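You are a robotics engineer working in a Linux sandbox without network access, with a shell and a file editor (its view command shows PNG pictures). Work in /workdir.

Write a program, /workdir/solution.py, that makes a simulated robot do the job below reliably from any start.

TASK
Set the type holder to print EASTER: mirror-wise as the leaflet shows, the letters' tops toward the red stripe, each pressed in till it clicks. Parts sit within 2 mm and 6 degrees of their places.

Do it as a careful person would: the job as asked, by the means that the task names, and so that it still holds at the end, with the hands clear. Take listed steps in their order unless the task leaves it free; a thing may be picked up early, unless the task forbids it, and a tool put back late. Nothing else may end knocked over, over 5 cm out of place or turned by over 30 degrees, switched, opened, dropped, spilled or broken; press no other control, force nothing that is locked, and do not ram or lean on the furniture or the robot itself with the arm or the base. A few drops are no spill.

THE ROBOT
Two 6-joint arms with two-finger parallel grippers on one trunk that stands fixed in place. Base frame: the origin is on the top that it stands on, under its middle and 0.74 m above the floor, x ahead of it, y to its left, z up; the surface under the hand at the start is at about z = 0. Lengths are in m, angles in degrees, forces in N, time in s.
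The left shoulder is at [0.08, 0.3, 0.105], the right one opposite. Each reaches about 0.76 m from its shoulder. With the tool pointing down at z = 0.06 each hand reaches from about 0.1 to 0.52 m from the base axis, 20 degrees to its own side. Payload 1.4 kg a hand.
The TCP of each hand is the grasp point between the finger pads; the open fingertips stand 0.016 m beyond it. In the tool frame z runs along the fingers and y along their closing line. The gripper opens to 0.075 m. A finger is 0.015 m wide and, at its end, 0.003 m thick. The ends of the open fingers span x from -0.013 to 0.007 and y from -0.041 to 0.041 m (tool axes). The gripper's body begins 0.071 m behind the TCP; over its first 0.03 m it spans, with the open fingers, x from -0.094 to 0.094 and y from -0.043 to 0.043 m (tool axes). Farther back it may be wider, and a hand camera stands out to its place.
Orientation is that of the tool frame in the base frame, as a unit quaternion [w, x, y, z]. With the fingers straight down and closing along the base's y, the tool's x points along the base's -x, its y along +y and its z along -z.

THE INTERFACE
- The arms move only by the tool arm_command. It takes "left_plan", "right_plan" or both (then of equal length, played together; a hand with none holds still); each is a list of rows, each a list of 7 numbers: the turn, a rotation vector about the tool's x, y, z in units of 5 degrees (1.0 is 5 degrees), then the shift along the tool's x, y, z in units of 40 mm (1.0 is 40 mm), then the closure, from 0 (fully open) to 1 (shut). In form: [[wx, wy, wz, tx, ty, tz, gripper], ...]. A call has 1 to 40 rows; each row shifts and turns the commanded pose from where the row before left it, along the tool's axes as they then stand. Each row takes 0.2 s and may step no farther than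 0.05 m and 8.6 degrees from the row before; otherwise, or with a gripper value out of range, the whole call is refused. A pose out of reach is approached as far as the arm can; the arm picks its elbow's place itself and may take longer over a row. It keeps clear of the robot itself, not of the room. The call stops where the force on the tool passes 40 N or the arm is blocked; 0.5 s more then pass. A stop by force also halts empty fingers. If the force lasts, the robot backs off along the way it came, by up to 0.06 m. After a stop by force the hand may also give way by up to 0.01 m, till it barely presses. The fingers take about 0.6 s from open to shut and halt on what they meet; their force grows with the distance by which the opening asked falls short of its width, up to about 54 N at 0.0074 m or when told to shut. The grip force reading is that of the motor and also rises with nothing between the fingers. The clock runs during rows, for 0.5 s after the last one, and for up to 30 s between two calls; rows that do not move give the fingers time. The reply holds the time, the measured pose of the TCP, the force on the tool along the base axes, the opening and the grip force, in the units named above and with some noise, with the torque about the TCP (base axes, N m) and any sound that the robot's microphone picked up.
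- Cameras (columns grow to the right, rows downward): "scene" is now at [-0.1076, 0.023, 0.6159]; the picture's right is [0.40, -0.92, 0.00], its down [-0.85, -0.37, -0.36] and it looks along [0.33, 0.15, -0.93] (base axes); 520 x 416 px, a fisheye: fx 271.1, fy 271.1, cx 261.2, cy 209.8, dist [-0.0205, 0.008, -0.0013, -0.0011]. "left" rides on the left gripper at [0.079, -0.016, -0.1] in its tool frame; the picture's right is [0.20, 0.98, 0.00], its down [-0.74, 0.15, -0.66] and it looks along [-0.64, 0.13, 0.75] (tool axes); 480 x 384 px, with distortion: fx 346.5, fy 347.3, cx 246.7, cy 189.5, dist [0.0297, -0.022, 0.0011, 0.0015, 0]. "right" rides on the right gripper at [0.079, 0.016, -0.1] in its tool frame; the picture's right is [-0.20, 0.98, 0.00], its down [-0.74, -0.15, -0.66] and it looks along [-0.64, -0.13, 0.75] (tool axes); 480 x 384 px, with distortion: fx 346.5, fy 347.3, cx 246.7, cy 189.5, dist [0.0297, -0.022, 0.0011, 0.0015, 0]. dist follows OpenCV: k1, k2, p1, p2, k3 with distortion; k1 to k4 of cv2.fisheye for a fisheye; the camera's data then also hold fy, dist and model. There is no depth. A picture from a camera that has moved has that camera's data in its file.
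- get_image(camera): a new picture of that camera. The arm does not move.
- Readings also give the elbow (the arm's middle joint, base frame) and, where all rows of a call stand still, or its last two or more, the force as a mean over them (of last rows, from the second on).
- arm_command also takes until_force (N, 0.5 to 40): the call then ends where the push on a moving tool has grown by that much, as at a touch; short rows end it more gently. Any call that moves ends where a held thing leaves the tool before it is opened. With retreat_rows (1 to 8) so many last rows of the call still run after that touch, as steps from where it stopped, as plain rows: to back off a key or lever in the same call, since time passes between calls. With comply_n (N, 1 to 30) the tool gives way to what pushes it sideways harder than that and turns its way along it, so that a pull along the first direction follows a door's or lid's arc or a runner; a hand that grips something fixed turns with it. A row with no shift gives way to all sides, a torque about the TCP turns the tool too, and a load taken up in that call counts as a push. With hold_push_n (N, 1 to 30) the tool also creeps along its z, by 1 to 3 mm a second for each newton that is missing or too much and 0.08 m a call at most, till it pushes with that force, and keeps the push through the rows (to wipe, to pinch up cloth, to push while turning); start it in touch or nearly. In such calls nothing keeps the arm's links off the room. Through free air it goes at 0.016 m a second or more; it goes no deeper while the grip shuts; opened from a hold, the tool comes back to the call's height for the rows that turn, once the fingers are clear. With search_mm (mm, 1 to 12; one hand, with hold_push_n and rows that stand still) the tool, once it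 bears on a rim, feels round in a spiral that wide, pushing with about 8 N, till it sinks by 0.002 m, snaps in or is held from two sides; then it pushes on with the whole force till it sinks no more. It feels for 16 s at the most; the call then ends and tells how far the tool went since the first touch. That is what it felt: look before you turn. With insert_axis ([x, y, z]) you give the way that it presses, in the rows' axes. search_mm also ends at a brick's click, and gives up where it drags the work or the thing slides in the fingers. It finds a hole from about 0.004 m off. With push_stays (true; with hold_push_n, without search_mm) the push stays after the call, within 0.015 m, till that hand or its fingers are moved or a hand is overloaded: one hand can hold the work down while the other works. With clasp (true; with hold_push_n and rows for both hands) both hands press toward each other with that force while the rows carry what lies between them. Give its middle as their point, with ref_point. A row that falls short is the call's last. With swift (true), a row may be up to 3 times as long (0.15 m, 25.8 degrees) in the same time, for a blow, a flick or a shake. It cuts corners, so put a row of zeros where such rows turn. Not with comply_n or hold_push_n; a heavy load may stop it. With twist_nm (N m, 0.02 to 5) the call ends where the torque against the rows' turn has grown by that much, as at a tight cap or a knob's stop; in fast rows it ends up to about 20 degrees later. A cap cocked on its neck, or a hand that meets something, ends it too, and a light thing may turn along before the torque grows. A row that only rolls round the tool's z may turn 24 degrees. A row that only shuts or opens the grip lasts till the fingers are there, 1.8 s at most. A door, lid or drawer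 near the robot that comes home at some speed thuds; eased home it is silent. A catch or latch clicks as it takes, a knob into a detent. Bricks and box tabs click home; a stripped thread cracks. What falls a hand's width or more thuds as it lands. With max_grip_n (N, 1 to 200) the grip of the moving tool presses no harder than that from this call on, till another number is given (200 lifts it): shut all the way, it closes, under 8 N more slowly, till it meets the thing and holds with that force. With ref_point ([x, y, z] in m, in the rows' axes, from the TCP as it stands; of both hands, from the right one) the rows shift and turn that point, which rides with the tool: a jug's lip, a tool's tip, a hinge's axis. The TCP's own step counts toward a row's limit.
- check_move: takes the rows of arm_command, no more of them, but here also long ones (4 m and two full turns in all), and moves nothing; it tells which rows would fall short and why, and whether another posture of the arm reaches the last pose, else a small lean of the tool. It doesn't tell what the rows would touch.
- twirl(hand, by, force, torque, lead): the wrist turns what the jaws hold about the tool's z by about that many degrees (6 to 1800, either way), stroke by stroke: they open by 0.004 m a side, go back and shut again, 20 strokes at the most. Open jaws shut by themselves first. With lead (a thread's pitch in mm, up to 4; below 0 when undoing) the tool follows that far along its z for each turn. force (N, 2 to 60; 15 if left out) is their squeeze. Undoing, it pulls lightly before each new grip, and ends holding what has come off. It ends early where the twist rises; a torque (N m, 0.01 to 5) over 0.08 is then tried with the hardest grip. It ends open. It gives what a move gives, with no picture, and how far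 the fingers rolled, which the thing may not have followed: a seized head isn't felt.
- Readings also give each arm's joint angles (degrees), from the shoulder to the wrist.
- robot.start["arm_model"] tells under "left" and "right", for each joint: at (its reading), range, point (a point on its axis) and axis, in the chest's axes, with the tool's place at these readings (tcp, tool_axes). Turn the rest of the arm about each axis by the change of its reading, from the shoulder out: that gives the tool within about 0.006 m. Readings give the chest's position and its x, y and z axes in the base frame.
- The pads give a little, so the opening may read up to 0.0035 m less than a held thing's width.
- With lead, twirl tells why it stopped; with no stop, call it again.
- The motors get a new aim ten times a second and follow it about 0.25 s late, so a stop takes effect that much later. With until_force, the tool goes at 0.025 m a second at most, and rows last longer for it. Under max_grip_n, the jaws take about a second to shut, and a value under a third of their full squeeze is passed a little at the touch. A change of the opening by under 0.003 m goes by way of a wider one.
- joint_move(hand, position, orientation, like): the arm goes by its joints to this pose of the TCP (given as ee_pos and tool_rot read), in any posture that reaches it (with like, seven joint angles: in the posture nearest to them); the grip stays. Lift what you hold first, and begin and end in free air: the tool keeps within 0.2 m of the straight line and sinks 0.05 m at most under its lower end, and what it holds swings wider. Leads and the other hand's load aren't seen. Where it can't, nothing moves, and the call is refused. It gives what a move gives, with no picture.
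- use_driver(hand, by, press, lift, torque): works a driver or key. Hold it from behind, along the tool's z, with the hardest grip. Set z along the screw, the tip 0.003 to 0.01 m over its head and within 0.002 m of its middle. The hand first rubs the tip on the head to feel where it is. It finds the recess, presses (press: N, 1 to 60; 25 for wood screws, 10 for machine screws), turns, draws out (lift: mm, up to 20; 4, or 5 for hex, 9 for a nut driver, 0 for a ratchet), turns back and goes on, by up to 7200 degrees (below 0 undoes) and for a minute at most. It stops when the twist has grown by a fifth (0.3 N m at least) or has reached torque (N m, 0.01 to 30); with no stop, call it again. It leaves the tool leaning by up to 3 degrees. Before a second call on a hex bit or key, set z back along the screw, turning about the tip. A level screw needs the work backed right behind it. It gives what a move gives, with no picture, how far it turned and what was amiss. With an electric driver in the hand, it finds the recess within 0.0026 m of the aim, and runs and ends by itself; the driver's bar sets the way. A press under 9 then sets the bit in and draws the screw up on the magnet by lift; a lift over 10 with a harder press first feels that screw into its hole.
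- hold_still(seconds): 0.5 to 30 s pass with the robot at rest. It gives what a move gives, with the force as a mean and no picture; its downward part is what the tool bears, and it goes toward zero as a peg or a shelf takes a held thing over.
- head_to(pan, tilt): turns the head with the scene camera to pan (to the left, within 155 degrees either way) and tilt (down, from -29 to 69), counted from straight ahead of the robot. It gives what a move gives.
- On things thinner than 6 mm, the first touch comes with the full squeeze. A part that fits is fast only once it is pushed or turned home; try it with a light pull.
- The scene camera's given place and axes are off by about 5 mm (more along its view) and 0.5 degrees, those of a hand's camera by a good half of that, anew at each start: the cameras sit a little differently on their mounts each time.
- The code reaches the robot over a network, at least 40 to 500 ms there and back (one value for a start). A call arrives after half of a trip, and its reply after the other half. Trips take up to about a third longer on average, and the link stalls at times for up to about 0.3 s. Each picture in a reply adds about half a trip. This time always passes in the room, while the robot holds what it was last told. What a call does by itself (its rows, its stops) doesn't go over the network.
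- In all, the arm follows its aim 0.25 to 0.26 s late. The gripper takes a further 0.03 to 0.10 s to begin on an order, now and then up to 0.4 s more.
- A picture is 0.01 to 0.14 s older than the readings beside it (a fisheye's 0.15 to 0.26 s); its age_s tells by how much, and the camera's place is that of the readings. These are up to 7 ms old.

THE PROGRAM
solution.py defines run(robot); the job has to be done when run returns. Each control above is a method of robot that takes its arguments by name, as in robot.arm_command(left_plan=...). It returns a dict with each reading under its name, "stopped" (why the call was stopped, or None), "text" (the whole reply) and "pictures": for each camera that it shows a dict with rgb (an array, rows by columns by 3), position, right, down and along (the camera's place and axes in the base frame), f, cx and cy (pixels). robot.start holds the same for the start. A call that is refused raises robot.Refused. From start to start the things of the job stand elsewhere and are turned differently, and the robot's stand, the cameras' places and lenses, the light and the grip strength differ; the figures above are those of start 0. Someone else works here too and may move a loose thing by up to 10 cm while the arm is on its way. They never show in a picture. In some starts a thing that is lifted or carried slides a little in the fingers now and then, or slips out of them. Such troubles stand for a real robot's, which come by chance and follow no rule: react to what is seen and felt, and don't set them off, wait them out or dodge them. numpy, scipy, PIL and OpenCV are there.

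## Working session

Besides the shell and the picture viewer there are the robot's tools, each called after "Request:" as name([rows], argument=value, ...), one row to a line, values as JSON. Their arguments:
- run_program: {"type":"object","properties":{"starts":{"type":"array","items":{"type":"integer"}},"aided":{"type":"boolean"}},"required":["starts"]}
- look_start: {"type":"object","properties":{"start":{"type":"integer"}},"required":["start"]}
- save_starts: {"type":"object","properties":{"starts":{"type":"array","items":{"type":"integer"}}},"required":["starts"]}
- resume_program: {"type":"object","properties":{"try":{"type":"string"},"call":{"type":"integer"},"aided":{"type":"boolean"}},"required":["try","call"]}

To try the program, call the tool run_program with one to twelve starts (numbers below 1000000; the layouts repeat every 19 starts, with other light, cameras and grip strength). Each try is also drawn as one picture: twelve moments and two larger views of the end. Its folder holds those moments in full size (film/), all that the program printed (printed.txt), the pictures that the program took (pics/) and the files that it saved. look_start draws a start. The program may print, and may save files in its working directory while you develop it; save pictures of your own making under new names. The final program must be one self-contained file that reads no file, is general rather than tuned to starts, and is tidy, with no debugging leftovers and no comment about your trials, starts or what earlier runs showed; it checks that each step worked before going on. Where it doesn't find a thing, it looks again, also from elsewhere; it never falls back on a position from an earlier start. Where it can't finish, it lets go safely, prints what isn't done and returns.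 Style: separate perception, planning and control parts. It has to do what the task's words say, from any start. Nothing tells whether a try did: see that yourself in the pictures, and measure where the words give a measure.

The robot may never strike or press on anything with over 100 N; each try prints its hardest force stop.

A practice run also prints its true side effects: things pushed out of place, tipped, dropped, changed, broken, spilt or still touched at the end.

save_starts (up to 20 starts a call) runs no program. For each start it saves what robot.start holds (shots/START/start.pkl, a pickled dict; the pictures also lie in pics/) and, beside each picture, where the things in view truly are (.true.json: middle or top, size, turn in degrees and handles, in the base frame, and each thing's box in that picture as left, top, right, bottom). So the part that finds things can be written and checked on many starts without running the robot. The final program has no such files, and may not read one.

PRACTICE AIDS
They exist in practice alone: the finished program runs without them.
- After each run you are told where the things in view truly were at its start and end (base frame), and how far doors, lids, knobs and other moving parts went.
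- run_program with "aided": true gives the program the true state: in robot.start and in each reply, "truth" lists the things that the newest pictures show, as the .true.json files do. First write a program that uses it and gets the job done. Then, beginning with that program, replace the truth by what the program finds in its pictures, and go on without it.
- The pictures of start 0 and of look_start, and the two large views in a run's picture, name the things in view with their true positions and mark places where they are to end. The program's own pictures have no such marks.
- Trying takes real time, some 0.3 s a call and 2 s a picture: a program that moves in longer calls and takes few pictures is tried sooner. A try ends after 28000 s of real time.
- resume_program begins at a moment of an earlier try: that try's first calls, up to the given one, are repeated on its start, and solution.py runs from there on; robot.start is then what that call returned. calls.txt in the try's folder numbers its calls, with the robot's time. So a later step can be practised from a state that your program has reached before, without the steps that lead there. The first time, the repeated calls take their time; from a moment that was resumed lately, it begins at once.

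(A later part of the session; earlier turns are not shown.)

```bash
cd /workdir && cat dev/p4_scene.py dev/p5_arm.py dev/p6_plan.py
```

```text
# ======================================================================================
# Perception of the whole table.
# ======================================================================================

FINE_STEP = 2.5 * MM


def top_view(view, camera, height, step):
    """A grid of points on a level over the whole work area, and their pixels."""
    xs, ys = np.arange(-0.04, 0.68, step), np.arange(-0.62, 0.62, step)
    points = np.stack([*np.meshgrid(xs, ys, indexing="ij"), np.full((len(xs), len(ys)), height)], -1)
    return points, view.project(apply(inverse(camera), points))


def find_outline(view, camera, edges, height, step, yaws):
    """Poses on a level at which the picture has edges like these, as (score, pose), best first."""
    points, pixels = top_view(view, camera, height, step)
    cues, which = np.unique(edges.cue, return_inverse=True)
    shown = ndimage.binary_erosion(sample(view.hidden, pixels) == 0, iterations=2)[..., None]
    slopes = [np.stack(np.gradient(ndimage.gaussian_filter(sample(view.channel(cue), pixels), 1.0)), -1) for cue in cues]
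    directions = np.concatenate([shown * slope / (np.linalg.norm(slope, axis=2, keepdims=True) + 0.02)
                                 for slope in slopes], 2).astype(np.float32)
    radius = int(np.linalg.norm(edges.points, axis=1).max() / step) + 1
    directions = np.pad(directions, ((radius, radius), (radius, radius), (0, 0)))
    found = []
    for yaw in yaws:
        rows, columns = np.round(apply(turn(Z, yaw), edges.points)[:, :2] / step).astype(int).T + radius
        kernel = np.zeros((2 * radius + 1, 2 * radius + 1, len(cues), 2), np.float32)
        np.add.at(kernel, (rows, columns, which), apply(turn(Z, yaw), edges.inward)[:, :2] / len(rows))
        scores = cv2.matchTemplate(directions, kernel.reshape(*kernel.shape[:2], -1), cv2.TM_CCORR)
        best = np.unravel_index(np.argmax(scores), scores.shape)
        found.append((scores[best], shift(points[best]) @ turn(Z, yaw)))
    return sorted(found, key=lambda item: -item[0])


def find_holder(view, camera, yaws, filled):
    """The best fit of the holder anywhere in a picture, for these yaws."""
    guesses = []
    for _, pose in find_outline(view, camera, HOLDER_EDGES, HOLDER_TOP, FINE_STEP, yaws):
        if len(guesses) < 4 and not any(is_near(pose, other, 8 * MM, 12) for other in guesses):
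            guesses.append(pose)
    fits = [fit_holder(view, inverse(camera) @ guess, 3 * MM, filled) for guess in guesses]
    return max(fits, key=lambda fit: fit.count * fit.support)


def shows_holder(fit):
    return fit.support > 0.62 and fit.count > 80


def find_board(view, camera):
    score, pose = find_outline(view, camera, BOARD_EDGES, BOARD_THICKNESS, 5 * MM, range(0, 180, 2))[0]
    return pose if score > 0.25 else None


def find_leaflet(view, camera):
    score, pose = find_outline(view, camera, LEAFLET_EDGES, 0, 5 * MM, range(-140, -38, 2))[0]
    return pose if score > 0.45 else None


def colour_spots(view, points, pixels, excluded):
    """Patches of a body's colour in a top view, as (letter, point), the largest first."""
    spots = []
    for letter in BODY_CHROMA:
        colour = sample(view.likeness(letter) * (excluded == 0), pixels)
        near, wide = (ndimage.uniform_filter(colour, size) * (size * FINE_STEP) ** 2 for size in (13, 25))
        area = near - 0.7 * (wide - near)
        peaked = ndimage.gaussian_filter(colour, 3)
        peaks = (peaked == ndimage.maximum_filter(peaked, 13)) & (area > 35 * MM * MM)
        spots += [(size, letter, point) for size, point in zip(area[peaks], points[peaks])]
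    return [spot[1:] for spot in sorted(spots, key=lambda spot: -spot[0])]


def busy_spots(view, points, pixels, excluded):
    """Block-sized patches with edges in all directions, in a top view of the bench between the arms."""
    free = (sample(excluded, pixels) == 0) & (clearances(ROBOT_BOXES, points[:, :, None] * [1, 1, 0]).min(-1) > 18 * MM)
    down, across = np.gradient(sample(np.log(view.smooth.mean(2) + 12), pixels)) * free
    a, b, c = (ndimage.gaussian_filter(product, 3.5) for product in (down * down, across * across, down * across))
    weaker = (a + b) / 2 - np.hypot((a - b) / 2, c)
    peaks = (weaker == ndimage.maximum_filter(weaker, 11)) & (weaker > 0.042 ** 2)
    return points[peaks & (np.abs(points[..., 0] - 0.18) < 0.15) & (np.abs(points[..., 1]) < 0.24)]


def spot_blocks(view, camera, world):
    """Rough places of the loose blocks in a picture from high up.

    Their sides tell their letters; one that shows only its face gets the letter UNKNOWN.
    """
    points, pixels = top_view(view, camera, 18 * MM, FINE_STEP)
    excluded = view.hidden | fixture_mask(view, camera, world, 2)
    holder = box_corners(np.r_[-HOLDER_HALF, -HOLDER_HEIGHT], np.r_[HOLDER_HALF, 0])
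    covered = view.outline(apply(inverse(camera) @ world.holder, holder), 3) | fixture_mask(view, camera, world, 4)
    spots = [(letter, point + 7 * MM * unit((point - camera[:3, 3]) * [1, 1, 0]), 22 * MM)
             for letter, point in colour_spots(view, points, pixels, excluded)]
    spots += [(UNKNOWN, point, 32 * MM) for point in busy_spots(view, points, pixels, excluded | covered)]
    blocks = []
    for letter, place, spacing in spots:
        if world.is_in_work_area(place) and all(level_distance(place, block.place) > spacing for block in blocks):
            blocks.append(Block(letter, shift([*place[:2], world.floor_height(place) + BLOCK_HALF[2]])))
    return blocks
class Arm:
    """Where an arm truly is at its readings.

    Sightings of the holder teach it the joints' offsets and sag, how the camera sits on its mount
    and where the arm's foot stands.
    """

    SPREAD = np.r_[[3] * 6, [5] * 6, np.radians([0.3] * 3), [3 * MM] * 3, np.radians([1] * 3), [8 * MM] * 3]
    NOISE = np.r_[np.radians([0.3] * 3), [0.8 * MM] * 3]
    WEIGHT = np.array([-40, 0, -130]) * MM  # the hand's centre of mass in the tool's frame

    def __init__(self, kinematics, mount):
        self.kinematics, self.mount = kinematics, mount
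        self.tool_in_camera = inverse(mount)
        self.errors = np.zeros(len(self.SPREAD))
        self.sightings = []

    def droop(self, joints, errors):
        """How far the joints truly are beyond their readings."""
        links = self.kinematics.links(joints)
        weight = apply(links[-1] @ self.kinematics.tool, self.WEIGHT)
        levers = [np.sum(np.cross(weight - apply(link, point), -Z) * (link[..., :3, :3] @ axis), -1)
                  for link, point, axis in zip(links, self.kinematics.points, self.kinematics.axes)]
        return errors[:6] + errors[6:12] * np.stack(levers, -1)

    def camera(self, joints, errors=None):
        errors = self.errors if errors is None else errors
        flange = self.kinematics.forward(joints + self.droop(joints, errors))
        return twist_pose(errors[18:]) @ flange @ self.mount @ twist_pose(errors[12:18])

    def tool(self, joints):
        return self.camera(joints) @ self.tool_in_camera

    def joints(self, tool):
        """The readings at which the tool truly has this pose."""
        held = self.mount @ twist_pose(self.errors[12:18]) @ self.tool_in_camera
        true = self.kinematics.solve(inverse(twist_pose(self.errors[18:])) @ tool @ inverse(held))
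        return true - self.droop(true - self.droop(true, self.errors), self.errors)

    def margin(self, tool):
        return self.kinematics.margin(self.joints(tool))

    def learn(self, joints, holder, seen):
        """Takes in a sighting of the holder; gives how badly the sightings agree (1 is usual)."""
        self.sightings.append((joints, inverse(holder), seen))
        all_joints, backs, seens = map(np.array, zip(*self.sightings))

        def misses(scaled):
            twists = pose_twist(backs @ self.camera(all_joints, scaled * self.SPREAD) @ seens)
            return np.r_[(twists / self.NOISE).ravel(), scaled]

        solution = least_squares(misses, self.errors / self.SPREAD, max_nfev=6)
        self.errors = solution.x * self.SPREAD
        return np.sqrt(2 * solution.cost / (6 * len(self.sightings)))

    def unlearn(self):
        self.errors, self.sightings = np.zeros_like(self.errors), []

    def points(self, joints, opening, load=None):
        """Points on the hand, its camera and its wrist, and on a block at load in the tool's frame."""
        riding = [hand_points(round(opening, 3)), apply(inverse(self.tool_in_camera), box_grid(*CAMERA_BODY, (3, 3, 2)))]
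        if load is not None:
            riding.append(apply(load, box_grid(-BLOCK_HALF, BLOCK_HALF, (3, 3, 2))))
        kinematics = self.kinematics
        outward, sideways = -kinematics.axes[4], kinematics.axes[1]
        wrist = kinematics.wrist + box_grid(*WRIST_BODY, (4, 2, 2)) @ [outward, sideways, np.cross(outward, sideways)]
        link = twist_pose(self.errors[18:]) @ kinematics.links(joints + self.droop(joints, self.errors))[3]
        return np.concatenate([apply(self.tool(joints), np.concatenate(riding)), apply(link, wrist)], -2)

    def fixtures(self):
        return [(twist_pose(self.errors[18:]) @ pose, half) for pose, half in ROBOT_BOXES]
# ======================================================================================
# Planning.
# ======================================================================================

HOVER = 32 * MM  # how far the hand waits above where it takes or leaves a block
CLEAR_HEIGHT = 62 * MM  # above all blocks, also the seated ones
CLOSE_UP, OVERVIEW = 85 * MM, 190 * MM  # the hand's heights for looking
GRIP_SLACK = 14 * MM
ENTRY_LEAN = 7  # about each of its level axes, as a block enters its slot
LANDING = np.array([-2.5 * MM, -2.5 * MM, SLOT_DEPTH + 4 * MM])  # its leading corner, from its seated place
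YAWS = np.arange(0, 360, 15)
PITCHES = np.arange(-45, 31, 7.5)
# A grasp is a stand, that is the block's orientation under a hand of yaw 0, and the hand's pitch.
STANDS = np.array([turn(Z, yaw) @ rest for rest in RESTING for yaw in (0, 90, 180, 270)])
GRIPS = tool_pose(np.zeros(3), 0, PITCHES) @ shift(-FINGER_TIP * Z)  # fingertips at the block's middle
GRASPS = inverse(STANDS)[:, None] @ GRIPS


def stand_index(poses):
    return np.argmax(np.einsum("...ij,sij->...s", poses[..., :3, :3], STANDS[:, :3, :3]), -1)


def grip_width(load):
    """The width between the fingers of a block at this pose in the tool's frame."""
    return 2 * BLOCK_HALF[np.argmax(np.abs(load[1, :3]))]


def strain(arm, boxes, tools, opening, hover=HOVER * Z, least_gap=1.5 * MM):
    """The cost of poses of the tool: 0 with room all round, infinite where one can't be had."""
    joints = arm.joints(tools)
    margin = np.minimum(arm.kinematics.margin(joints), arm.margin(shift(hover) @ tools))
    cost, usable = np.full(margin.shape, np.inf), margin > 1.5
    if np.any(usable):
        gaps = clearances(boxes + arm.fixtures(), arm.points(joints[usable], opening))
        tightness = np.where(gaps > least_gap, (np.maximum(0, 10 - gaps / MM) / 6) ** 2, np.inf).sum(-1)
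        cost[usable] = tightness + (np.maximum(0, 11 - margin[usable]) / 8) ** 2
    return cost


def pitch_cost(pitch):
    return (pitch / 60) ** 2


@functools.cache
def releases(stand, pitch):
    """Ways to let go of a grasp: (the stand that the block falls into, the hand's pitch, cost)."""
    ways = []
    for roll, (index, released) in itertools.product((0, 90, -90), enumerate(PITCHES)):
        lean = abs(released - PITCHES[pitch] - roll)
        if lean <= (30 if roll else 15):
            ways.append((stand_index(turn(Y, roll) @ STANDS[stand]), index, 4 * (lean / 30) ** 3))
    return ways


class Planner:
    """The cheapest way from a loose block to its slot.

    A block that a hand can't seat as it lies is put down and taken anew: to turn it, to roll it
    onto another face, or to pass it to the other hand.
    """

    REGRASP = 2.0

    def __init__(self, world, arms, letter, slot, place, block=None):
        self.world, self.arms = world, arms
        self.boxes = world.obstacles(without=block)
        self.seats = seated_pose(world.holder, slot) @ turn(Z, np.array([0, 180][:1 + (letter in TURNABLE)]))
        self.spots = self.free_spots()
        detours = sum(np.linalg.norm(self.spots - end, axis=1) for end in (place, self.seats[0, :3, 3]))
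        stances = (shift(self.spots + 11 * MM * Z)[:, None] @ turn(Z, YAWS))[:, :, None] @ GRIPS
        self.stance_costs = {side: strain(arm, self.boxes, stances, 2 * BLOCK_HALF[1] + GRIP_SLACK) + pitch_cost(PITCHES)
                             + detours[:, None, None] / 4 for side, arm in arms.items()}
        seating = {side: np.full(GRASPS.shape[:2], np.inf) for side in arms}
        for side, stand in itertools.product(arms, range(4)):
            seating[side][stand] = self.seating_costs(side, inverse(GRASPS[stand])).min(0)
        # What is left to pay with the block held in each grasp, and with it lying at each spot.
        self.held_costs = seating
        for _ in range(5):
            self.lying_costs = self.costs_of_lying()
            self.held_costs = {side: np.minimum(seating[side], self.costs_of_putting_down(side)) for side in arms}

    def free_spots(self):
        """Places with a flat floor and room round them."""
        spots = box_grid([0.10, -0.36, 0], [0.46, 0.36, 0], (10, 19, 1))
        spots[:, 2] = self.world.floor_height(spots)
        around = spots[:, None] + box_grid([-30 * MM, -30 * MM, 5 * MM], [30 * MM, 30 * MM, 5 * MM], (5, 5, 1))
        flat = np.ptp(self.world.floor_height(around), axis=1) < MM
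        free = clearances(self.boxes + ROBOT_BOXES, around).min(1) > 2 * MM
        return spots[flat & free & (spots[:, 2] < HOLDER_TOP - MM)]

    def seating_costs(self, side, loads):
        """For each seat, the costs of setting in a block that is at these poses in the tool's frame."""
        tools = self.seats[:, None] @ inverse(loads)
        leans = np.degrees(np.arccos(np.clip(-tools[..., 2, 2], -1, 1)))
        costs = strain(self.arms[side], self.boxes, shift(2 * MM * Z) @ tools, grip_width(loads[0]) + 4 * MM)
        return np.where(leans < 36, costs + 4 * pitch_cost(leans), np.inf)

    def costs_of_lying(self):
        """By stand, spot and the yaw of the hand that left the block there."""
        costs = np.inf
        for side, quarter in itertools.product(self.arms, range(4)):
            stances = np.roll(self.stance_costs[side], -quarter * len(YAWS) // 4, 1)
            held = self.held_costs[side][stand_index(turn(Z, -90 * quarter) @ STANDS)]
            costs = np.minimum(costs, (stances + held[:, None, None]).min(-1))
        return costs + self.REGRASP

    def costs_of_putting_down(self, side):
        cheapest = (self.stance_costs[side] + self.lying_costs[..., None]).min((1, 2), initial=np.inf)
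        return np.array([[min(cheapest[falls, released] + cost for falls, released, cost in releases(stand, pitch))
                          for pitch in range(len(PITCHES))] for stand in range(len(STANDS))])

    def grasps(self, block):
        """The ways to take a block: (cost, side, tool in the block's frame, the way up)."""
        options = []
        for side, stand in itertools.product(self.arms, range(len(STANDS))):
            up = block.pose[:3, :3] @ STANDS[stand, 2, :3]
            if up[2] > 0.65:
                opening = grip_width(inverse(GRASPS[stand, 0])) + GRIP_SLACK
                costs = strain(self.arms[side], self.boxes, block.pose @ GRASPS[stand], opening, HOVER * up)
                costs += pitch_cost(PITCHES) + self.held_costs[side][stand]
                options += [(cost, side, grasp, up) for cost, grasp in zip(costs, GRASPS[stand]) if cost < np.inf]
        return options

    def destinations(self, side, load):
        """Where to bring a block that is at load in the tool's frame: (cost, its pose, is a seat)."""
        misfits = pose_gap(GRASPS.reshape(-1, 4, 4), inverse(load))[1]
        stand, pitch = np.unravel_index(np.argmin(misfits), GRASPS.shape[:2])
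        slid = max(0, np.linalg.norm(load[:3, 3] - FINGER_TIP * Z) - 5 * MM) / MM
        options = [(cost + slid, seat, True) for cost, seat in zip(self.seating_costs(side, load[None])[:, 0], self.seats)]
        for falls, released, extra in releases(stand, pitch):
            stances = self.stance_costs[side][..., released]
            costs = stances + extra + np.minimum(self.lying_costs[falls], 1000)
            for spot, yaw in zip(*np.unravel_index(np.argsort(costs, None)[:8], costs.shape)):
                pose = turn(Z, YAWS[yaw]) @ turn(Y, PITCHES[released] - PITCHES[pitch]) @ STANDS[stand]
                options.append((costs[spot, yaw], shift(self.spots[spot] + half_height(pose) * Z) @ pose, False))
        return [option for option in options if option[0] < np.inf]


class Chooser:
    """Puts options in the order of their costs; with each setback it departs more from that order."""

    def __init__(self):
        self.setbacks = 0
        self.random = np.random.default_rng(0)

    def ranked(self, options):
        """Options are tuples that begin with their cost, which is left off."""
        spread = 0.8 * max(0, min(self.setbacks, 6) - 1)
        return [option[1:] for option in sorted(options, key=lambda option: option[0] + spread * self.random.random())]


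def viewpoints(arm, world, pose, height):
    """Poses from which a hand's camera sees a thing at this pose, best also its upper face, with their costs.

    The camera looks down at a slant, as only the sides of an upright block show its colour.
    """
    place = pose[:3, 3]
    yaws, pitches, heights, rises = box_grid([0, -30, height, 0], [345, 15, 1.3 * height, 0.29], (24, 4, 2, 3)).T
    tools = tool_pose(heights[:, None] * Z, yaws, pitches)
    cameras = tools @ inverse(arm.tool_in_camera)
    rays = unit(cameras[:, :3, 2] - rises[:, None] * cameras[:, :3, 1])
    distances = (place[2] - cameras[:, 2, 3]) / rays[:, 2]
    tools[:, :2, 3] = (place - cameras[:, :3, 3] - distances[:, None] * rays)[:, :2]
    sight_lines = place - np.linspace(0.2, 1, 9)[:, None] * (distances[:, None] * rays)[:, None]
    costs = strain(arm, world.obstacles(), tools, FULL_OPENING, 0 * Z, least_gap=12 * MM)
    costs += 12 * distances + pitch_cost(pitches)
    costs += 6 * np.maximum(0, 0.5 + rays @ pose[:3, 2]) + 25 * np.maximum(0, -0.91 - rays[:, 2])
    costs += np.maximum(0, 3 - clearances(arm.fixtures(), sight_lines).min(1) / (10 * MM))
    return tools[costs < np.inf], costs[costs < np.inf]


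def novelty_cost(tools, earlier):
    """Is high for poses that look the same way as earlier ones did."""
    return sum(np.maximum(0, 1.6 - pose_gap(tools, other)[1] / 90) ** 2 for other in earlier)


def park_pose(arm):
    """Off to the arm's own side, out of the scene camera's view of the table."""
    foot = arm.kinematics.points[0]
    azimuth = 45 * np.sign(foot[1])
    return tool_pose(apply(turn(Z, azimuth), 0.22 * X) + [*foot[:2], 0.12], azimuth)


def joint_path(arm, waypoints, step):
    """Postures at most step and 7 degrees apart, from the first waypoint through the others."""
    path = [waypoints[0]]
    for start, end in zip(waypoints, waypoints[1:]):
        tools = arm.kinematics.forward(np.linspace(start, end, 11))
        distances, angles = pose_gap(tools[:-1], tools[1:])
        path += list(np.linspace(start, end, 1 + max(1, int(np.ceil(10 * max(distances.max() / step, angles.max() / 7)))))[1:])


def plan_routes(arm, world, start, end, opening, load):
    """Ways that keep above all blocks and clear of the rest, each as four postures.

    Each further way begins and ends otherwise than those before it, if it can.
    """
    boxes = world.obstacles() + arm.fixtures()
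    foot = arm.kinematics.points[0]
    home = arm.joints(tool_pose([foot[0] + 0.21, 0.72 * foot[1], 0.12], 0))

    def sweep(first, second):
        return arm.points(joint_path(arm, [first, second], 12 * MM), opening, load)

    def retreats(joints):
        """Higher postures on the way home, each with the room on the way there."""
        shares, rises = np.array([(0, 0), (0, 20), (0.12, 0), (0.25, 10), (0.5, 10), (1, 0)]).T
        postures = joints + shares[:, None] * (home - joints) * [1, 1, 1, 1, 1, 0]
        lacks = np.maximum(0, CLEAR_HEIGHT - arm.points(postures, opening, load)[..., 2].min(-1))
        postures = arm.joints(shift((lacks + rises * MM)[:, None] * Z) @ arm.tool(postures))
        postures = [*postures[arm.kinematics.margin(postures) > 1], joints]
        return [(via, clearances(boxes, sweep(joints, via)).min()) for via in postures]

    @functools.cache
    def room(pair):
        (out, out_room), (into, into_room) = exits[pair[0]], entries[pair[1]]
        # An end that is tight in itself only must not get tighter.
        ends = min(out_room + max(0, 15 * MM - exits[-1][1]), into_room + max(0, 15 * MM - entries[-1][1]))
        points = sweep(out, into)
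        headroom = max(points[..., 2].min() - CLEAR_HEIGHT + 18 * MM, 3 * MM)
        return min(ends, headroom, clearances(boxes, points).min())

    exits, entries = retreats(start), retreats(end)
    pairs = sorted(itertools.product(range(len(exits)), range(len(entries))), key=sum)
    while pairs:
        best = next((pair for pair in pairs if room(pair) > 13 * MM), None) or max(pairs, key=room)
        if room(best) <= 0:
            return
        yield start, exits[best[0]][0], entries[best[1]][0], end
        pairs.remove(best)
        pairs.sort(key=lambda pair: np.equal(pair, best).sum())


def leaning(corner, offset, share=1.0):
    """A block's pose in the frame of its seat, with one lower corner (two signs) leading.

    offset is where that corner is from its seated place, counted toward the corner and up.
    """
    about, lean = BLOCK_HALF * [*corner, -1], share * ENTRY_LEAN
    return shift(np.multiply(offset, [*corner, 1])) @ turn(Y, lean * corner[0], about) @ turn(X, -lean * corner[1], about)


def corner_offset(corner, pose):
    """The offset, as in leaning, of a block at this pose in the frame of its seat."""
    point = BLOCK_HALF * [*corner, -1]
    return (apply(pose, point) - point) * [*corner, 1]


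def entry_corners(arm, world, seat, load):
    """The corners by which a held block can enter its slot, best first; away from seated ones it lands more freely."""
    corners = box_grid([-1, -1], [1, 1], (2, 2))
    poses = seat @ np.array([leaning(corner, LANDING) for corner in corners])
    costs = strain(arm, world.obstacles(), poses @ inverse(load), grip_width(load), 10 * MM * Z)
    costs += 2 * ((corners[:, 0] * (seat[:3, 0] @ world.holder[:3, 0])) < 0)
    return [corners[index] for index in np.argsort(costs) if costs[index] < np.inf]
```

```bash
cd /workdir && sed -n 1,330p dev/p7_control.py
```

```text
# ======================================================================================
# Control.
# ======================================================================================

ROW_UNITS = np.r_[np.radians([5] * 3), [40 * MM] * 3]
MOST_ROWS = 40
BUMP_FORCE = 12  # N; ends a move near things
LIGHT_FORCE = 1.5  # N; keeps a block in touch and lets it slide


class Setback(Exception):
    """A step did not work out. The job goes on from a fresh look at the table."""


class Hand:
    """Moves one arm by true poses and looks through its camera."""

    def __init__(self, robot, side):
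        self.robot, self.side, self.reply = robot, side, robot.start
        chest = pose_of(np.array(robot.start["chest axes"]).T, robot.start["chest position"])
        self.arm = Arm(Kinematics(robot.start["arm_model"][side], chest),
                       inverse(self.reading) @ View(robot.start["pictures"][side]).read_pose)
        self.closure = 0.0
        self.white = USUAL_WHITE
        self.tool_sightings = []
        self.calibrated = False
        self.clicked = False
        self.load = None  # the block that it holds, with its pose in the camera's frame
        self.view_of(robot.start["pictures"][side])

    @property
    def reading(self):
        w, x, y, z = self.reply[self.side + "_tool_rot"]
        return pose_of(Rotation.from_quat([x, y, z, w]).as_matrix(), self.reply[self.side + "_ee_pos"])

    @property
    def opening(self):
        return self.reply[self.side + "_finger_gap"]

    @property
    def joints(self):
        return self.arm.kinematics.solve(self.reading)

    @property
    def camera(self):
        return self.arm.camera(self.joints)

    @property
    def tool(self):
        return self.arm.tool(self.joints)

    @property
    def load_in_tool(self):
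        return self.load and inverse(self.arm.tool_in_camera) @ self.load.pose

    def view_of(self, picture):
        """The first pictures with open fingers also tell where the tool is from the camera."""
        view = View(picture, self.white)
        if len(self.tool_sightings) < 5 and self.opening > FULL_OPENING - 3 * MM:
            tool = locate_tool(view, inverse(self.arm.mount), self.opening)
            if tool is not None:
                self.tool_sightings.append(tool[:3, 3])
                self.arm.tool_in_camera = pose_of(tool[:3, :3], np.median(self.tool_sightings, 0))
        hide_hand(view, self.arm.tool_in_camera, self.opening + 2 * MM)
        return view

    def look(self):
        reply = self.robot.get_image(camera=self.side)
        self.listen(reply)
        return self.view_of(reply["pictures"][self.side])

    def listen(self, reply):
        self.clicked |= any(sound in str(reply.get("heard")) for sound in ("snap", "click"))

    def measure_load(self, view):
        """Measures how the block sits in the fingers; tells whether it could."""
        seen = follow_block(view, self.load.letter, self.load.pose, self.arm.tool_in_camera[:3, 1])
        if seen:
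            self.load.pose = seen.pose
            self.load.read |= seen.read
        return bool(seen)

    def command(self, rows, **options):
        """Plays rows and tells why they were stopped, if they were."""
        self.reply = self.robot.arm_command(**{self.side + "_plan": rows}, **options)
        self.listen(self.reply)
        if self.load and self.opening < 1.5 * BLOCK_HALF.min():
            letter, self.load = self.load.letter, None
            raise Setback(f"the {letter} slipped out of the fingers")
        return self.reply["stopped"]

    def rows(self, postures):
        tools = self.arm.kinematics.forward(postures)
        twists = pose_twist(inverse(tools[:-1]) @ tools[1:]) / ROW_UNITS
        return [[*map(float, twist), self.closure] for twist in twists]

    def still(self, count):
        return [[0.0] * 6 + [self.closure]] * count

    def postures(self, *tools):
        postures = self.arm.joints(np.array(tools))
        if self.arm.kinematics.margin(postures).min() < -4:
            raise Setback(f"a place is out of the {self.side} arm's reach")
        return postures

    def move(self, tool, step=10 * MM, **options):
        """A short straight move. Tells why it was stopped, if it was."""
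        rows = self.rows(joint_path(self.arm, [self.joints, *self.postures(tool)], step))
        return self.command(rows[:MOST_ROWS - 1] + self.still(1), **options)

    def lift(self, up=Z):
        """Straight up to where the hand waits, or as far toward that as the arm reaches."""
        tools = shift(np.linspace(HOVER, 0, 5)[:, None] * up) @ self.tool
        reached = tools[self.arm.margin(tools) > -2]
        if len(reached):
            self.move(reached[0])

    def press(self, force, *tools):
        """Presses down, while the arm's aim takes the steps from one of these poses to the next."""
        down = unit(self.rows(self.postures(self.tool, shift(-3 * MM * Z) @ self.tool))[0][3:6])
        rows = self.rows(joint_path(self.arm, self.postures(*tools), 1.5 * MM)) if tools else self.still(7)
        self.command(rows[:MOST_ROWS - 3] + self.still(3), hold_push_n=force, insert_axis=down.tolist())

    def free_way(self, world, goals, opening):
        """Postures on a way to the first goal that the robot finds free, also on to the second; or None.

        The way comes in two parts: away from where the hand is, and on from there.
        """
        routes = plan_routes(self.arm, world, self.joints, goals[0], opening, self.load_in_tool)
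        for start, out, into, end in itertools.islice(routes, 4):
            parts = [joint_path(self.arm, leg, 32 * MM) for leg in ([start, out], [out, out, into, into, end])]
            path = np.concatenate(parts)
            samples = path[np.linspace(0, len(path) - 1, min(len(path), MOST_ROWS)).astype(int)]
            verdict = self.robot.check_move(**{self.side + "_plan": self.rows(np.r_[samples, goals[1:]])})
            if not verdict.get(self.side + " hand would fall short"):
                return parts
        return None

    def travel(self, world, tool, opening=None, onward=None):
        """Goes round all obstacles to a pose, if there is a way there and on to the pose onward."""
        goals = self.arm.joints(np.array([tool, tool if onward is None else onward]))
        if self.arm.kinematics.margin(goals).min() < 0:
            return False
        way = self.free_way(world, goals, max(self.opening, opening or 0))
        if way is None:
            return False
        away, across = way
        rows = self.rows(away)
        if opening is not None:
            self.closure = float(1 - opening / FULL_OPENING)
        rows += self.rows(across) + self.still(2)
        for first in range(0, len(rows), MOST_ROWS):
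            stopped = self.command(rows[first:first + MOST_ROWS])
            if stopped:
                raise Setback(stopped)
        if not is_near(self.tool, tool, 5 * MM, 3):
            self.move(tool)
        return True

    def swing_to(self, tool):
        """Leaves it to the robot to find a way out of a posture that no straight move gets the arm out of."""
        joints = self.postures(tool)[0]
        reading = self.arm.kinematics.forward(joints)
        x, y, z, w = Rotation.from_matrix(reading[:3, :3]).as_quat().tolist()
        self.reply = self.robot.joint_move(hand=self.side, position=reading[:3, 3].tolist(), orientation=[w, x, y, z],
                                           like=np.insert(joints, 2, 0).tolist())
        if not is_near(self.tool, tool, 25 * MM, 15):
            raise Setback(f"the {self.side} arm finds no way aside")

    def grip(self, opening):
        self.closure = float(1 - opening / FULL_OPENING)
        self.command(self.still(2))

    def let_go(self):
        self.load = None
        self.grip(min(self.opening + GRIP_SLACK, FULL_OPENING))
        self.lift()


class Lookout:
    """Keeps what is known of the table up to date, with the head and with one hand at a time."""

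    SEARCH_PLACES = box_grid([0.13, -0.36, 0.015], [0.39, 0.36, 0.015], (3, 5, 1))

    def __init__(self, robot):
        self.robot = robot
        self.hands = {side: Hand(robot, side) for side in ("right", "left")}
        self.arms = {side: hand.arm for side, hand in self.hands.items()}
        self.hand = self.hands["right"]  # the one at work; the other is parked
        self.world = World()
        self.chooser = Chooser()
        self.white = USUAL_WHITE
        self.pan = None

    def park(self, hand):
        pose, opening = park_pose(hand.arm), None if hand.load else FULL_OPENING
        if not is_near(hand.tool, pose, 25 * MM, 15) and not hand.travel(self.world, pose, opening):
            hand.lift()
            if not hand.travel(self.world, pose, opening):
                hand.swing_to(pose)

    def use(self, side):
        """Sets a hand to work, with the other one out of its way."""
        if side != self.hand.side:
            self.park(self.hand)
            self.hand = self.hands[side]
        if not self.hand.calibrated:
            self.calibrate(self.hand)
        return self.hand

    def scene_view(self, pan):
        if pan != self.pan:
            self.robot.head_to(pan=pan, tilt=60)
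            self.robot.hold_still(seconds=0.5)
            self.pan = pan
        return View(self.robot.get_image(camera="scene")["pictures"]["scene"], self.white)

    def survey(self):
        """Parks the arms and finds all things anew in the scene picture."""
        world = self.world
        for hand in (self.hand, *self.hands.values()):
            self.park(hand)
        yaw = 0 if world.holder is None else angle_about(Z, X, world.holder[:3, 0])
        for pan, spread in ((0, 10), (0, 180), (-25, 180), (25, 180))[world.holder is None:]:
            view = self.scene_view(pan)
            view.hidden |= leaflet_mask(view, view.read_pose, world)
            fit = find_holder(view, view.read_pose, yaw + np.arange(-spread, spread + 1, 5), world.filled)
            if shows_holder(fit):
                break
        else:
            raise Setback("the type holder is not to be seen")
        world.holder = levelled(view.read_pose @ fit.pose, HOLDER_TOP)
        self.white = white_point(view, fit.pose)
        view = self.scene_view(pan)
        world.board, world.leaflet = find_board(view, view.read_pose), find_leaflet(view, view.read_pose)
        world.blocks = spot_blocks(view, view.read_pose, world)

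    def go_to_see(self, pose, sides, earlier=(), height=CLOSE_UP):
        """Brings one of these hands to where it sees a thing, and from elsewhere than earlier."""
        options = []
        for side in sides:
            tools, costs = viewpoints(self.arms[side], self.world, pose, height)
            costs = costs + novelty_cost(tools, earlier) + 0.4 * (side != self.hand.side) + 0.3 * (side == "left")
            costs += np.abs(self.arms[side].joints(tools) - self.hands[side].joints).max(-1, initial=0) / 500
            options += [(cost, side, tool) for cost, tool in zip(costs, tools)]
        for side, tool in self.chooser.ranked(options)[:40:3]:
            hand = self.use(side) if len(sides) > 1 else self.hands[side]
            if hand.travel(self.world, tool, FULL_OPENING):
                return hand
        return None

    def calibrate(self, hand):
        """Shows a hand the holder from several sides, so that it learns where it truly is."""
        arm, holder, earlier = hand.arm, self.world.holder, []
        arm.unlearn()
        for along in (0, 30, -30, 0, 50, -50, 0):
            if not self.go_to_see(holder @ shift(along * MM * X), [hand.side], earlier):
                continue
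            earlier.append(hand.tool)
            view = hand.look()
            fit = fit_holder(view, inverse(hand.camera) @ holder, (9 if arm.sightings else 18) * MM, self.world.filled)
            if shows_holder(fit):
                if arm.learn(hand.joints, holder, fit.pose) > 4:
                    break
                hand.white = white_point(view, fit.pose)
                if len(arm.sightings) == 4:
                    hand.calibrated = True
                    return
            elif len(earlier) > len(arm.sightings) + 1:
                break
        arm.unlearn()
        raise Setback(f"the {hand.side} hand does not see the holder where it was")

    def inspect(self, pose, letter, patience):
        """The block of this letter near a pose, seen from so many sides that its letter shows; or None."""
        earlier, sightings, best = [], [], None
        while len(earlier) < (4 if best else patience) and not (best and best.read):
            hand = self.go_to_see(pose, list(self.hands), earlier)
            if not hand:
                break
            earlier.append(hand.tool)
            view, place = hand.look(), pose[:3, 3]
            seen = [block for block in blocks_in_view(view, hand.camera, self.world, place, 0.12) if block.quality > 1.45]
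            for block in seen:
                self.world.note(block)
            mine = [block for block in seen if block.letter == letter]
            if mine:
                block = min(mine, key=lambda block: np.linalg.norm(block.place - place))
                if np.linalg.norm(block.place - place) > 15 * MM:
                    sightings.clear()
                sightings.append((view, hand.camera))
                best = block if block.read else settle_stand(block, sightings)
                pose = best.pose
        if best:
            best.pose = rested(best.pose)
            self.world.note(best)
        return best

    def hints(self, letter, near):
        """Ever wider guesses of where a block of this letter lies, each with the looks that it is worth."""
        def by_nearness(poses):
            return sorted(poses, key=lambda pose: level_distance(pose[:3, 3], near))

        def poses_of(blocks, sought):
            return by_nearness(block.pose for block in blocks if block.letter == sought)

        for patience in (2, 3):
            if patience == 3:
                self.survey()
            for pose in poses_of(self.world.blocks, letter) + poses_of(self.world.blocks, UNKNOWN):
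                yield pose, patience
        for place in by_nearness(map(shift, filter(self.world.is_in_work_area, self.SEARCH_PLACES))):
            hand = self.go_to_see(place, list(self.hands), height=OVERVIEW)
            for pose in poses_of(spot_blocks(hand.look(), hand.camera, self.world), letter) if hand else ():
                yield pose, 2

    def find(self, letter, near):
        """A loose block of this letter: where the scene picture has one, else anywhere on the table."""
        for pose, patience in self.hints(letter, near):
            block = self.inspect(pose, letter, patience)
            if block:
                return block
        self.chooser.setbacks += 4
        raise Setback(f"no {letter} is to be seen")

    def track_block(self, block, may_turn=False):
        """Measures anew the block that the hand is about to take; tells whether it showed.

        A view of a plain face, or one from between the fingers, tells too little of how it is turned.
        """
```

```bash
cd /workdir && sed -n 331,620p dev/p7_control.py; cat dev/dbg.py
```

```text
        camera = self.hand.camera
        seen = follow_block(self.hand.look(), block.letter, inverse(camera) @ block.pose, Z @ camera[:3, :3])
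        if not seen:
            return False
        pose = camera @ seen.pose
        if may_turn and seen.read:
            block.pose = rested(pose)
        elif is_near(pose, block.pose, 22 * MM, 15):
            block.pose = pose_of(block.pose[:3, :3], pose[:3, 3])
        else:
            return False
        return True

    def sight_holder(self, view):
        """The holder's pose as the hand sees it now."""
        hand, world = self.hand, self.world
        covered = view.outline(apply(hand.load.pose, BLOCK_CORNERS), 4) if hand.load else 0
        fit = fit_holder(view, inverse(hand.camera) @ world.holder, 6 * MM, world.filled, covered)
        if not shows_holder(fit) or is_off_by_a_slot(view, fit, world.filled, covered):
            raise Setback("the holder is not where it was")
        world.holder = levelled(hand.camera @ fit.pose, HOLDER_TOP)
        return hand.camera @ fit.pose

    def unseen_slots(self):
        """Reads the holder with a hand's camera. Gives the slots in which the right letter does not show."""
        unseen, earlier = set(range(len(WORD))), []
        for _ in range(4):
            place = np.mean([seated_pose(self.world.holder, slot)[:3, 3] for slot in unseen], 0)
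            hand = self.go_to_see(shift(place), list(self.hands), earlier)
            if not hand:
                break
            earlier.append(hand.tool)
            view = hand.look()
            holder = inverse(hand.camera) @ self.sight_holder(view)
            unseen = {slot for slot in unseen if not shows_letter(view, WORD[slot], seated_pose(holder, slot))}
            if not unseen & self.world.filled:
                break
        return unseen


class Insertion:
    """Sets the block in the hand, which waits over its slot, into that slot.

    The arm is too soft to meet the slot's play. So the block leans, lands with one corner well
    inside the slot, and slides till that corner lies against both walls; then it stands up.
    """

    AT_WALL = -0.6 * MM
    LONGEST_STROKE = 18 * MM

    def __init__(self, lookout, seat):
        self.lookout, self.hand, self.letter = lookout, lookout.hand, lookout.hand.load.letter
        self.seat, self.seat_in_holder = seat, inverse(lookout.world.holder) @ seat

    def tool_for(self, pose):
        """The tool's pose for a pose of the block in the frame of its seat."""
        return self.seat @ pose @ inverse(self.hand.load_in_tool)

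    def measure(self, view):
        """The block's pose in the frame of its seat."""
        self.seat = self.lookout.sight_holder(view) @ self.seat_in_holder
        return inverse(self.seat) @ self.hand.camera @ self.hand.load.pose

    def steer(self, pose, tolerance):
        """Brings the block to a pose in the air; tells whether it came near without a touch."""
        for _ in range(4):
            if self.hand.move(self.tool_for(pose), until_force=BUMP_FORCE):
                return False
            view = self.hand.look()
            if pose[2, 3] > HOVER - 2 * MM and not self.hand.measure_load(view):
                raise Setback(f"the {self.letter} does not show well in the fingers")
            reached = self.measure(view)
            if is_near(reached, pose, tolerance, 2):
                break
        return face_match(view, self.letter, self.hand.load.pose) > 0.65 and is_near(reached, pose, 2.5 * tolerance, 4)

    def slide_in(self, corner):
        """From the landing pose on till the block stands upright, with a light push all the way."""
        hand, aim = self.hand, LANDING
        hand.press(LIGHT_FORCE)
        for _ in range(6):
            view = hand.look()
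            if hand.clicked:
                break
            offset = corner_offset(corner, self.measure(view))
            short = offset[:2] < self.AT_WALL
            if offset[2] < SLOT_DEPTH / 4 or not short.any():
                break
            stroke = np.r_[np.where(short, 3 * MM - offset[:2], -0.15 * aim[:2]), 0]
            before, aim = aim, np.minimum(aim + stroke, self.LONGEST_STROKE)
            hand.press(LIGHT_FORCE, *(self.tool_for(leaning(corner, at)) for at in (before, aim)))
        stages = ((aim, 1), (aim * [0.4, 0.4, 1], 0), (aim * Z, 0))
        hand.press(LIGHT_FORCE, *(self.tool_for(leaning(corner, *stage)) for stage in stages))

    def press_home(self):
        """Tells whether the block is down in its slot; it is pressed there till it clicks."""
        hand = self.hand
        hand.press(10)
        is_down = hand.clicked or self.measure(hand.look())[2, 3] < SLOT_DEPTH / 2
        if is_down and not hand.clicked:
            hand.press(20)
        hand.press(LIGHT_FORCE)
        if is_down and not hand.clicked:
            # The fingertips may stand on the holder, so they take the block higher up.
            hand.grip(hand.opening + GRIP_SLACK / 2)
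            hand.move(shift(6 * MM * Z) @ hand.tool)
            hand.grip(0)
            hand.press(25)
            hand.press(LIGHT_FORCE)
        return is_down

    def run(self):
        hand = self.hand
        corners = entry_corners(hand.arm, self.lookout.world, self.seat, hand.load_in_tool)[:2]
        hand.clicked = False
        for corner in 2 * corners:
            if (self.steer(leaning(corner, LANDING * [1, 1, 0] + HOVER * Z), 3 * MM)
                    and self.steer(leaning(corner, LANDING), 1.6 * MM)):
                self.slide_in(corner)
                if self.press_home():
                    return
            hand.move(shift(self.seat[2, 3] * Z + HOVER * Z - (hand.camera @ hand.load.pose)[2, 3] * Z) @ hand.tool)
        raise Setback(f"the {self.letter} does not find its slot")


class Job:
    """Sets the word, letter by letter."""

    STEPS_PER_LETTER = 16
    SETBACKS_PER_LETTER = 9

    def __init__(self, robot):
        self.troubles = (Setback, robot.Refused)
        self.lookout = Lookout(robot)
        self.world, self.chooser = self.lookout.world, self.lookout.chooser
        self.unclicked = set()

    def planner(self, slot, place, block=None):
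        return Planner(self.world, self.lookout.arms, WORD[slot], slot, place, block)

    def hover_over(self, block, slot):
        """Brings a hand over a block. Gives the tool's pose in the block's frame and the way up."""
        for side, grasp, up in self.chooser.ranked(self.planner(slot, block.place, block).grasps(block))[:24]:
            opening, tool = grip_width(inverse(grasp)) + GRIP_SLACK, block.pose @ grasp
            if self.lookout.use(side).travel(self.world, shift(HOVER * up) @ tool, opening, onward=tool):
                return grasp, up
        raise Setback(f"no hand can take the {block.letter}")

    def approach(self, block, slot):
        """As hover_over, and once more if the block looks different from there."""
        for _ in range(2):
            grasp, up = self.hover_over(block, slot)
            expected = block.pose
            if not self.lookout.track_block(block, may_turn=True):
                break
            if is_near(block.pose, expected, 14 * MM, 8):
                return grasp, up
        raise Setback(f"the {block.letter} is not where it was")

    def pick(self, block, slot):
        grasp, up = self.approach(block, slot)
        hand, width = self.lookout.hand, grip_width(inverse(grasp))
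        for height, tolerance in ((HOVER, 5 * MM), (0, 2.5 * MM)):
            for _ in range(3):
                tool = shift(height * up) @ block.pose @ grasp
                if is_near(hand.tool, tool, tolerance, 3):
                    break
                if hand.move(tool, until_force=BUMP_FORCE):
                    raise Setback(f"the fingers met something on their way to the {block.letter}")
                if not self.lookout.track_block(block) and height:
                    raise Setback(f"the {block.letter} is not where it was")
        hand.grip(0)
        if not -4.5 * MM < hand.opening - width < 2.5 * MM:
            hand.grip(width + GRIP_SLACK)
            raise Setback(f"the fingers did not close on the {block.letter}")
        self.world.blocks.remove(block)
        hand.load = Block(block.letter, inverse(hand.camera) @ block.pose, True, block.read)
        hand.lift(up)

    def deliver(self, slot, may_seat):
        """Takes the block in the hand to its slot, or to where it is best taken anew."""
        hand = self.lookout.hand
        may_seat = hand.measure_load(hand.look()) and hand.load.read and may_seat
        load = hand.load_in_tool
        options = self.chooser.ranked(self.planner(slot, hand.tool[:3, 3]).destinations(hand.side, load))
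        for pose, is_seat in [option for option in options if may_seat or not option[1]][:10]:
            if hand.travel(self.world, shift(HOVER * Z) @ pose @ inverse(load), onward=pose @ inverse(load)):
                return self.seat(hand, slot, pose) if is_seat else self.put_down(hand, pose)
        raise Setback(f"the {hand.load.letter} can't be brought anywhere")

    def put_down(self, hand, pose):
        view, letter = hand.look(), hand.load.letter
        hand.measure_load(view)
        view.hidden |= view.outline(apply(hand.load.pose, BLOCK_CORNERS), 6)
        if blocks_in_view(view, hand.camera, self.world, pose[:3, 3], 35 * MM):
            raise Setback(f"a block lies where the {letter} was to be put")
        tool = pose @ inverse(hand.load_in_tool)
        if not hand.move(shift(7 * MM * Z) @ tool, until_force=BUMP_FORCE):
            hand.move(shift(-5 * MM * Z) @ tool, 1.5 * MM, until_force=4)
        elif (hand.tool - tool)[2, 3] > 9 * MM:
            raise Setback(f"something is in the way of the {letter}")
        self.world.note(Block(letter, pose))
        hand.let_go()

    def seat(self, hand, slot, pose):
        Insertion(self.lookout, pose).run()
        self.world.filled.add(slot)
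        if not hand.clicked:
            self.unclicked.add(slot)
        hand.let_go()

    def set_letter(self, slot):
        """Works at one slot till it is filled or the steps are used up."""
        lookout, letter = self.lookout, WORD[slot]
        near, stale, failures, self.chooser.setbacks = None, True, 0, 0
        for _ in range(self.STEPS_PER_LETTER):
            try:
                if stale:
                    lookout.survey()
                    lookout.use(lookout.hand.side)
                    stale = False
                if not lookout.hand.load:
                    self.pick(lookout.find(letter, self.world.holder[:3, 3] if near is None else near), slot)
                    failures = 0
                self.deliver(slot, may_seat=failures < 2)
                near = lookout.hand.tool[:3, 3]
            except self.troubles as trouble:
                print(f"Setback with the {letter}: {trouble}")
                stale, failures = True, failures + 1
                self.chooser.setbacks += 1
            if slot in self.world.filled or self.chooser.setbacks >= self.SETBACKS_PER_LETTER:
                break
        if lookout.hand.load:
            self.attempt(self.give_up, slot)

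    def give_up(self, slot):
        """Leaves the hand empty: the block goes to a free spot, or else straight down till it touches."""
        hand = self.lookout.hand
        self.attempt(self.deliver, slot, False)
        if hand.load:
            hand.move(shift(-hand.tool[2, 3] * Z) @ hand.tool, 4 * MM, until_force=6)
            hand.let_go()

    def attempt(self, step, *arguments):
        """The result of a step, or None after a setback."""
        try:
            return step(*arguments)
        except self.troubles as trouble:
            print(f"Setback: {trouble}")
            return None

    def proofread(self):
        """The slots in which the right letter was not seen."""
        unseen = self.attempt(self.lookout.unseen_slots)
        if unseen is None:
            self.attempt(self.lookout.survey)
            unseen = self.attempt(self.lookout.unseen_slots)
        return self.world.filled if unseen is None else unseen

    def run(self):
        slots = range(len(WORD))
        for slot in [*slots, *slots]:
            if slot not in self.world.filled:
                self.set_letter(slot)
        unseen = self.proofread()
        self.attempt(self.lookout.park, self.lookout.hand)
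        faults = {"not set": set(slots) - self.world.filled, "no click was heard": self.unclicked,
                  "not seen in its slot": self.world.filled & unseen}
        for fault, faulty in faults.items():
            for slot in sorted(faulty):
                print(f"Not done: letter {slot + 1} ({WORD[slot]}), {fault}.")
        if not any(faults.values()):
            print(f"{WORD} is set: each letter clicked in and was seen in its slot.")


def run(robot):
    Job(robot).run()

# ---- debug wrappers ----
import pickle,time,traceback
np.set_printoptions(precision=1, suppress=True, linewidth=220)
def dbg(*a):
    with open('dbg.txt','a') as f: print(*a,file=f)
def tw(T): return pose_twist(T)*[57.3,57.3,57.3,1e3,1e3,1e3]
def desc(T): return '(%.0f,%.0f,%.0f y%d p%d)'%(*(T[:3,3]*1e3),round(angle_about(Z,Y,T[:3,1])),round(angle_about(T[:3,1],-Z,T[:3,2])))
LOG=[]; CALLS=[0]; JOB=[]
def wrapf(owner,name,after):
    f=owner[name] if isinstance(owner,dict) else getattr(owner,name)
    def g(*a,**k):
        r=f(*a,**k); after(r,*a,**k); return r
    if isinstance(owner,dict): owner[name]=g
    else: setattr(owner,name,g)
def before(owner,name,fn):
    f=getattr(owner,name)
    def g(*a,**k):
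        fn(*a,**k); return f(*a,**k)
    setattr(owner,name,g)
def _cmd(r,h,rows,**o):
    x=h.reply; extra=[l for l in x['text'].split('\n') if not l.startswith(('left_','right_','time','chest','head','left joints','right joints','stopped'))]
    dbg('    #%d %.0fs'%(CALLS[0],x['time_s']),h.side[0],len(rows),{k:v for k,v in o.items() if k!='insert_axis'} or '',desc(h.tool),'F',x[h.side+'_contact_force'],'gap %.1f'%(h.opening*1e3),(r or '')[:110],*extra)
wrapf(Hand,'command',_cmd)
wrapf(Hand,'travel',lambda r,h,w,T,*a,**k: dbg('   travel',h.side,desc(T),r,*([tw(inverse(T)@h.tool)] if r else [])))
def _look(r,h):
    import copy
    LOG.append(dict(n=CALLS[0],side=h.side,pic=LASTPIC[0],camera=h.camera,tool=h.arm.tool_in_camera,opening=h.opening,white=h.white,load=copy.deepcopy(h.load and vars(h.load)),world=copy.deepcopy({**vars(JOB[0].world),'blocks':[vars(b) for b in JOB[0].world.blocks]})))
LASTPIC=[None]
wrapf(Hand,'look',_look)
wrapf(Arm,'learn',lambda r,a,j,H,seen: dbg('   learn %.2f'%r))
wrapf(globals(),'shows_holder',lambda r,f: dbg('   #%d holder %.2f %d'%(CALLS[0],f.support,f.count),r))
wrapf(globals(),'follow_block',lambda r,v,l,g,*a: dbg('   #%d follow'%CALLS[0],l,r and ('%.2f'%r.quality,r.read),*([tw(inverse(g)@r.pose)] if r else [])))
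wrapf(globals(),'blocks_in_view',lambda r,*a: dbg('   #%d seen'%CALLS[0],*['%s%s%.2f%s'%(b.letter,'+' if b.read else '?',b.quality,tw(b.pose)) for b in r]))
wrapf(Lookout,'survey',lambda r,j: dbg('  survey',tw(j.world.holder)[2:5],j.world.board is not None,j.world.leaflet is not None,*['%s(%.0f,%.0f)'%(b.letter,*b.place[:2]*1e3) for b in j.world.blocks]))
wrapf(Insertion,'measure',lambda r,j,v: dbg('   block',tw(r),'load',tw(j.hand.load_in_tool)[3:],'face %.2f'%face_match(v,j.letter,j.hand.load.pose)))
wrapf(globals(),'corner_offset',lambda r,*a: dbg('   corner',r*1e3))
wrapf(globals(),'shows_letter',lambda r,v,l,s: dbg('   shows',l,r,'%.2f'%face_match(v,l,s)))
wrapf(globals(),'settle_stand',lambda r,b,s: dbg('   settled',len(s),'%.2f'%r.quality,r.read,r.place*1e3,'face',r.pose[:3,2],'y',r.pose[:3,1]))
wrapf(Insertion,'steer',lambda r,*a: dbg('   steer',r))
for c,ns in ((Job,('pick','deliver','seat','put_down','give_up','proofread')),(Lookout,('find','calibrate')),(Insertion,('slide_in','press_home'))):
    for n in ns: before(c,n,lambda j,*a,n=n,**k: dbg(' ',n.upper(),*[x if isinstance(x,(int,str,np.ndarray)) and np.size(x)<3 else getattr(x,'letter','') for x in a]))
class Spy:
    def __init__(s,r): s.r=r; s.start=r.start; s.Refused=r.Refused
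    def __getattr__(s,n):
        f=getattr(s.r,n)
        def g(**k):
            CALLS[0]+=1; x=f(**k)
            if n!='arm_command' and x.get('heard'): dbg('   HEARD in',n,x['heard'])
            if n=='get_image':
                LASTPIC[0]=x['pictures'][k['camera']]
                if k['camera']=='scene': LOG.append(dict(n=CALLS[0],side='scene',pic=LASTPIC[0],filled=set(JOB[0].world.filled)))
                if 'truth' in x: LOG.append(dict(n=CALLS[0],side='truth',truth=x['truth']))
            if n=='check_move' and any('short' in key and v for key,v in x.items()): dbg('   check:',x['text'][:500].replace('\n',' | '))
            return x
        return g
_print=print
def print(*a,**k):
    if 'file' in k: return _print(*a,**k)
    _print(*a); dbg('PRINT',*a)
def run(robot):
    t=time.process_time()
    try:
        JOB.append(Job(Spy(robot))); JOB[0].run()
    except Exception: dbg(traceback.format_exc()); raise
    finally:
        dbg('cpu',time.process_time()-t)
        for e in LOG:
            if 'pic' in e: e['pic']={**e['pic'],'rgb':cv2.imencode('.png',np.asarray(e['pic']['rgb']))[1]}
        pickle.dump(robot.start,open('start.pkl','wb'))
        for k in range(0,len(LOG),80): pickle.dump(LOG[k:k+80],open('log%02d.pkl'%(k//80),'wb'))
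```

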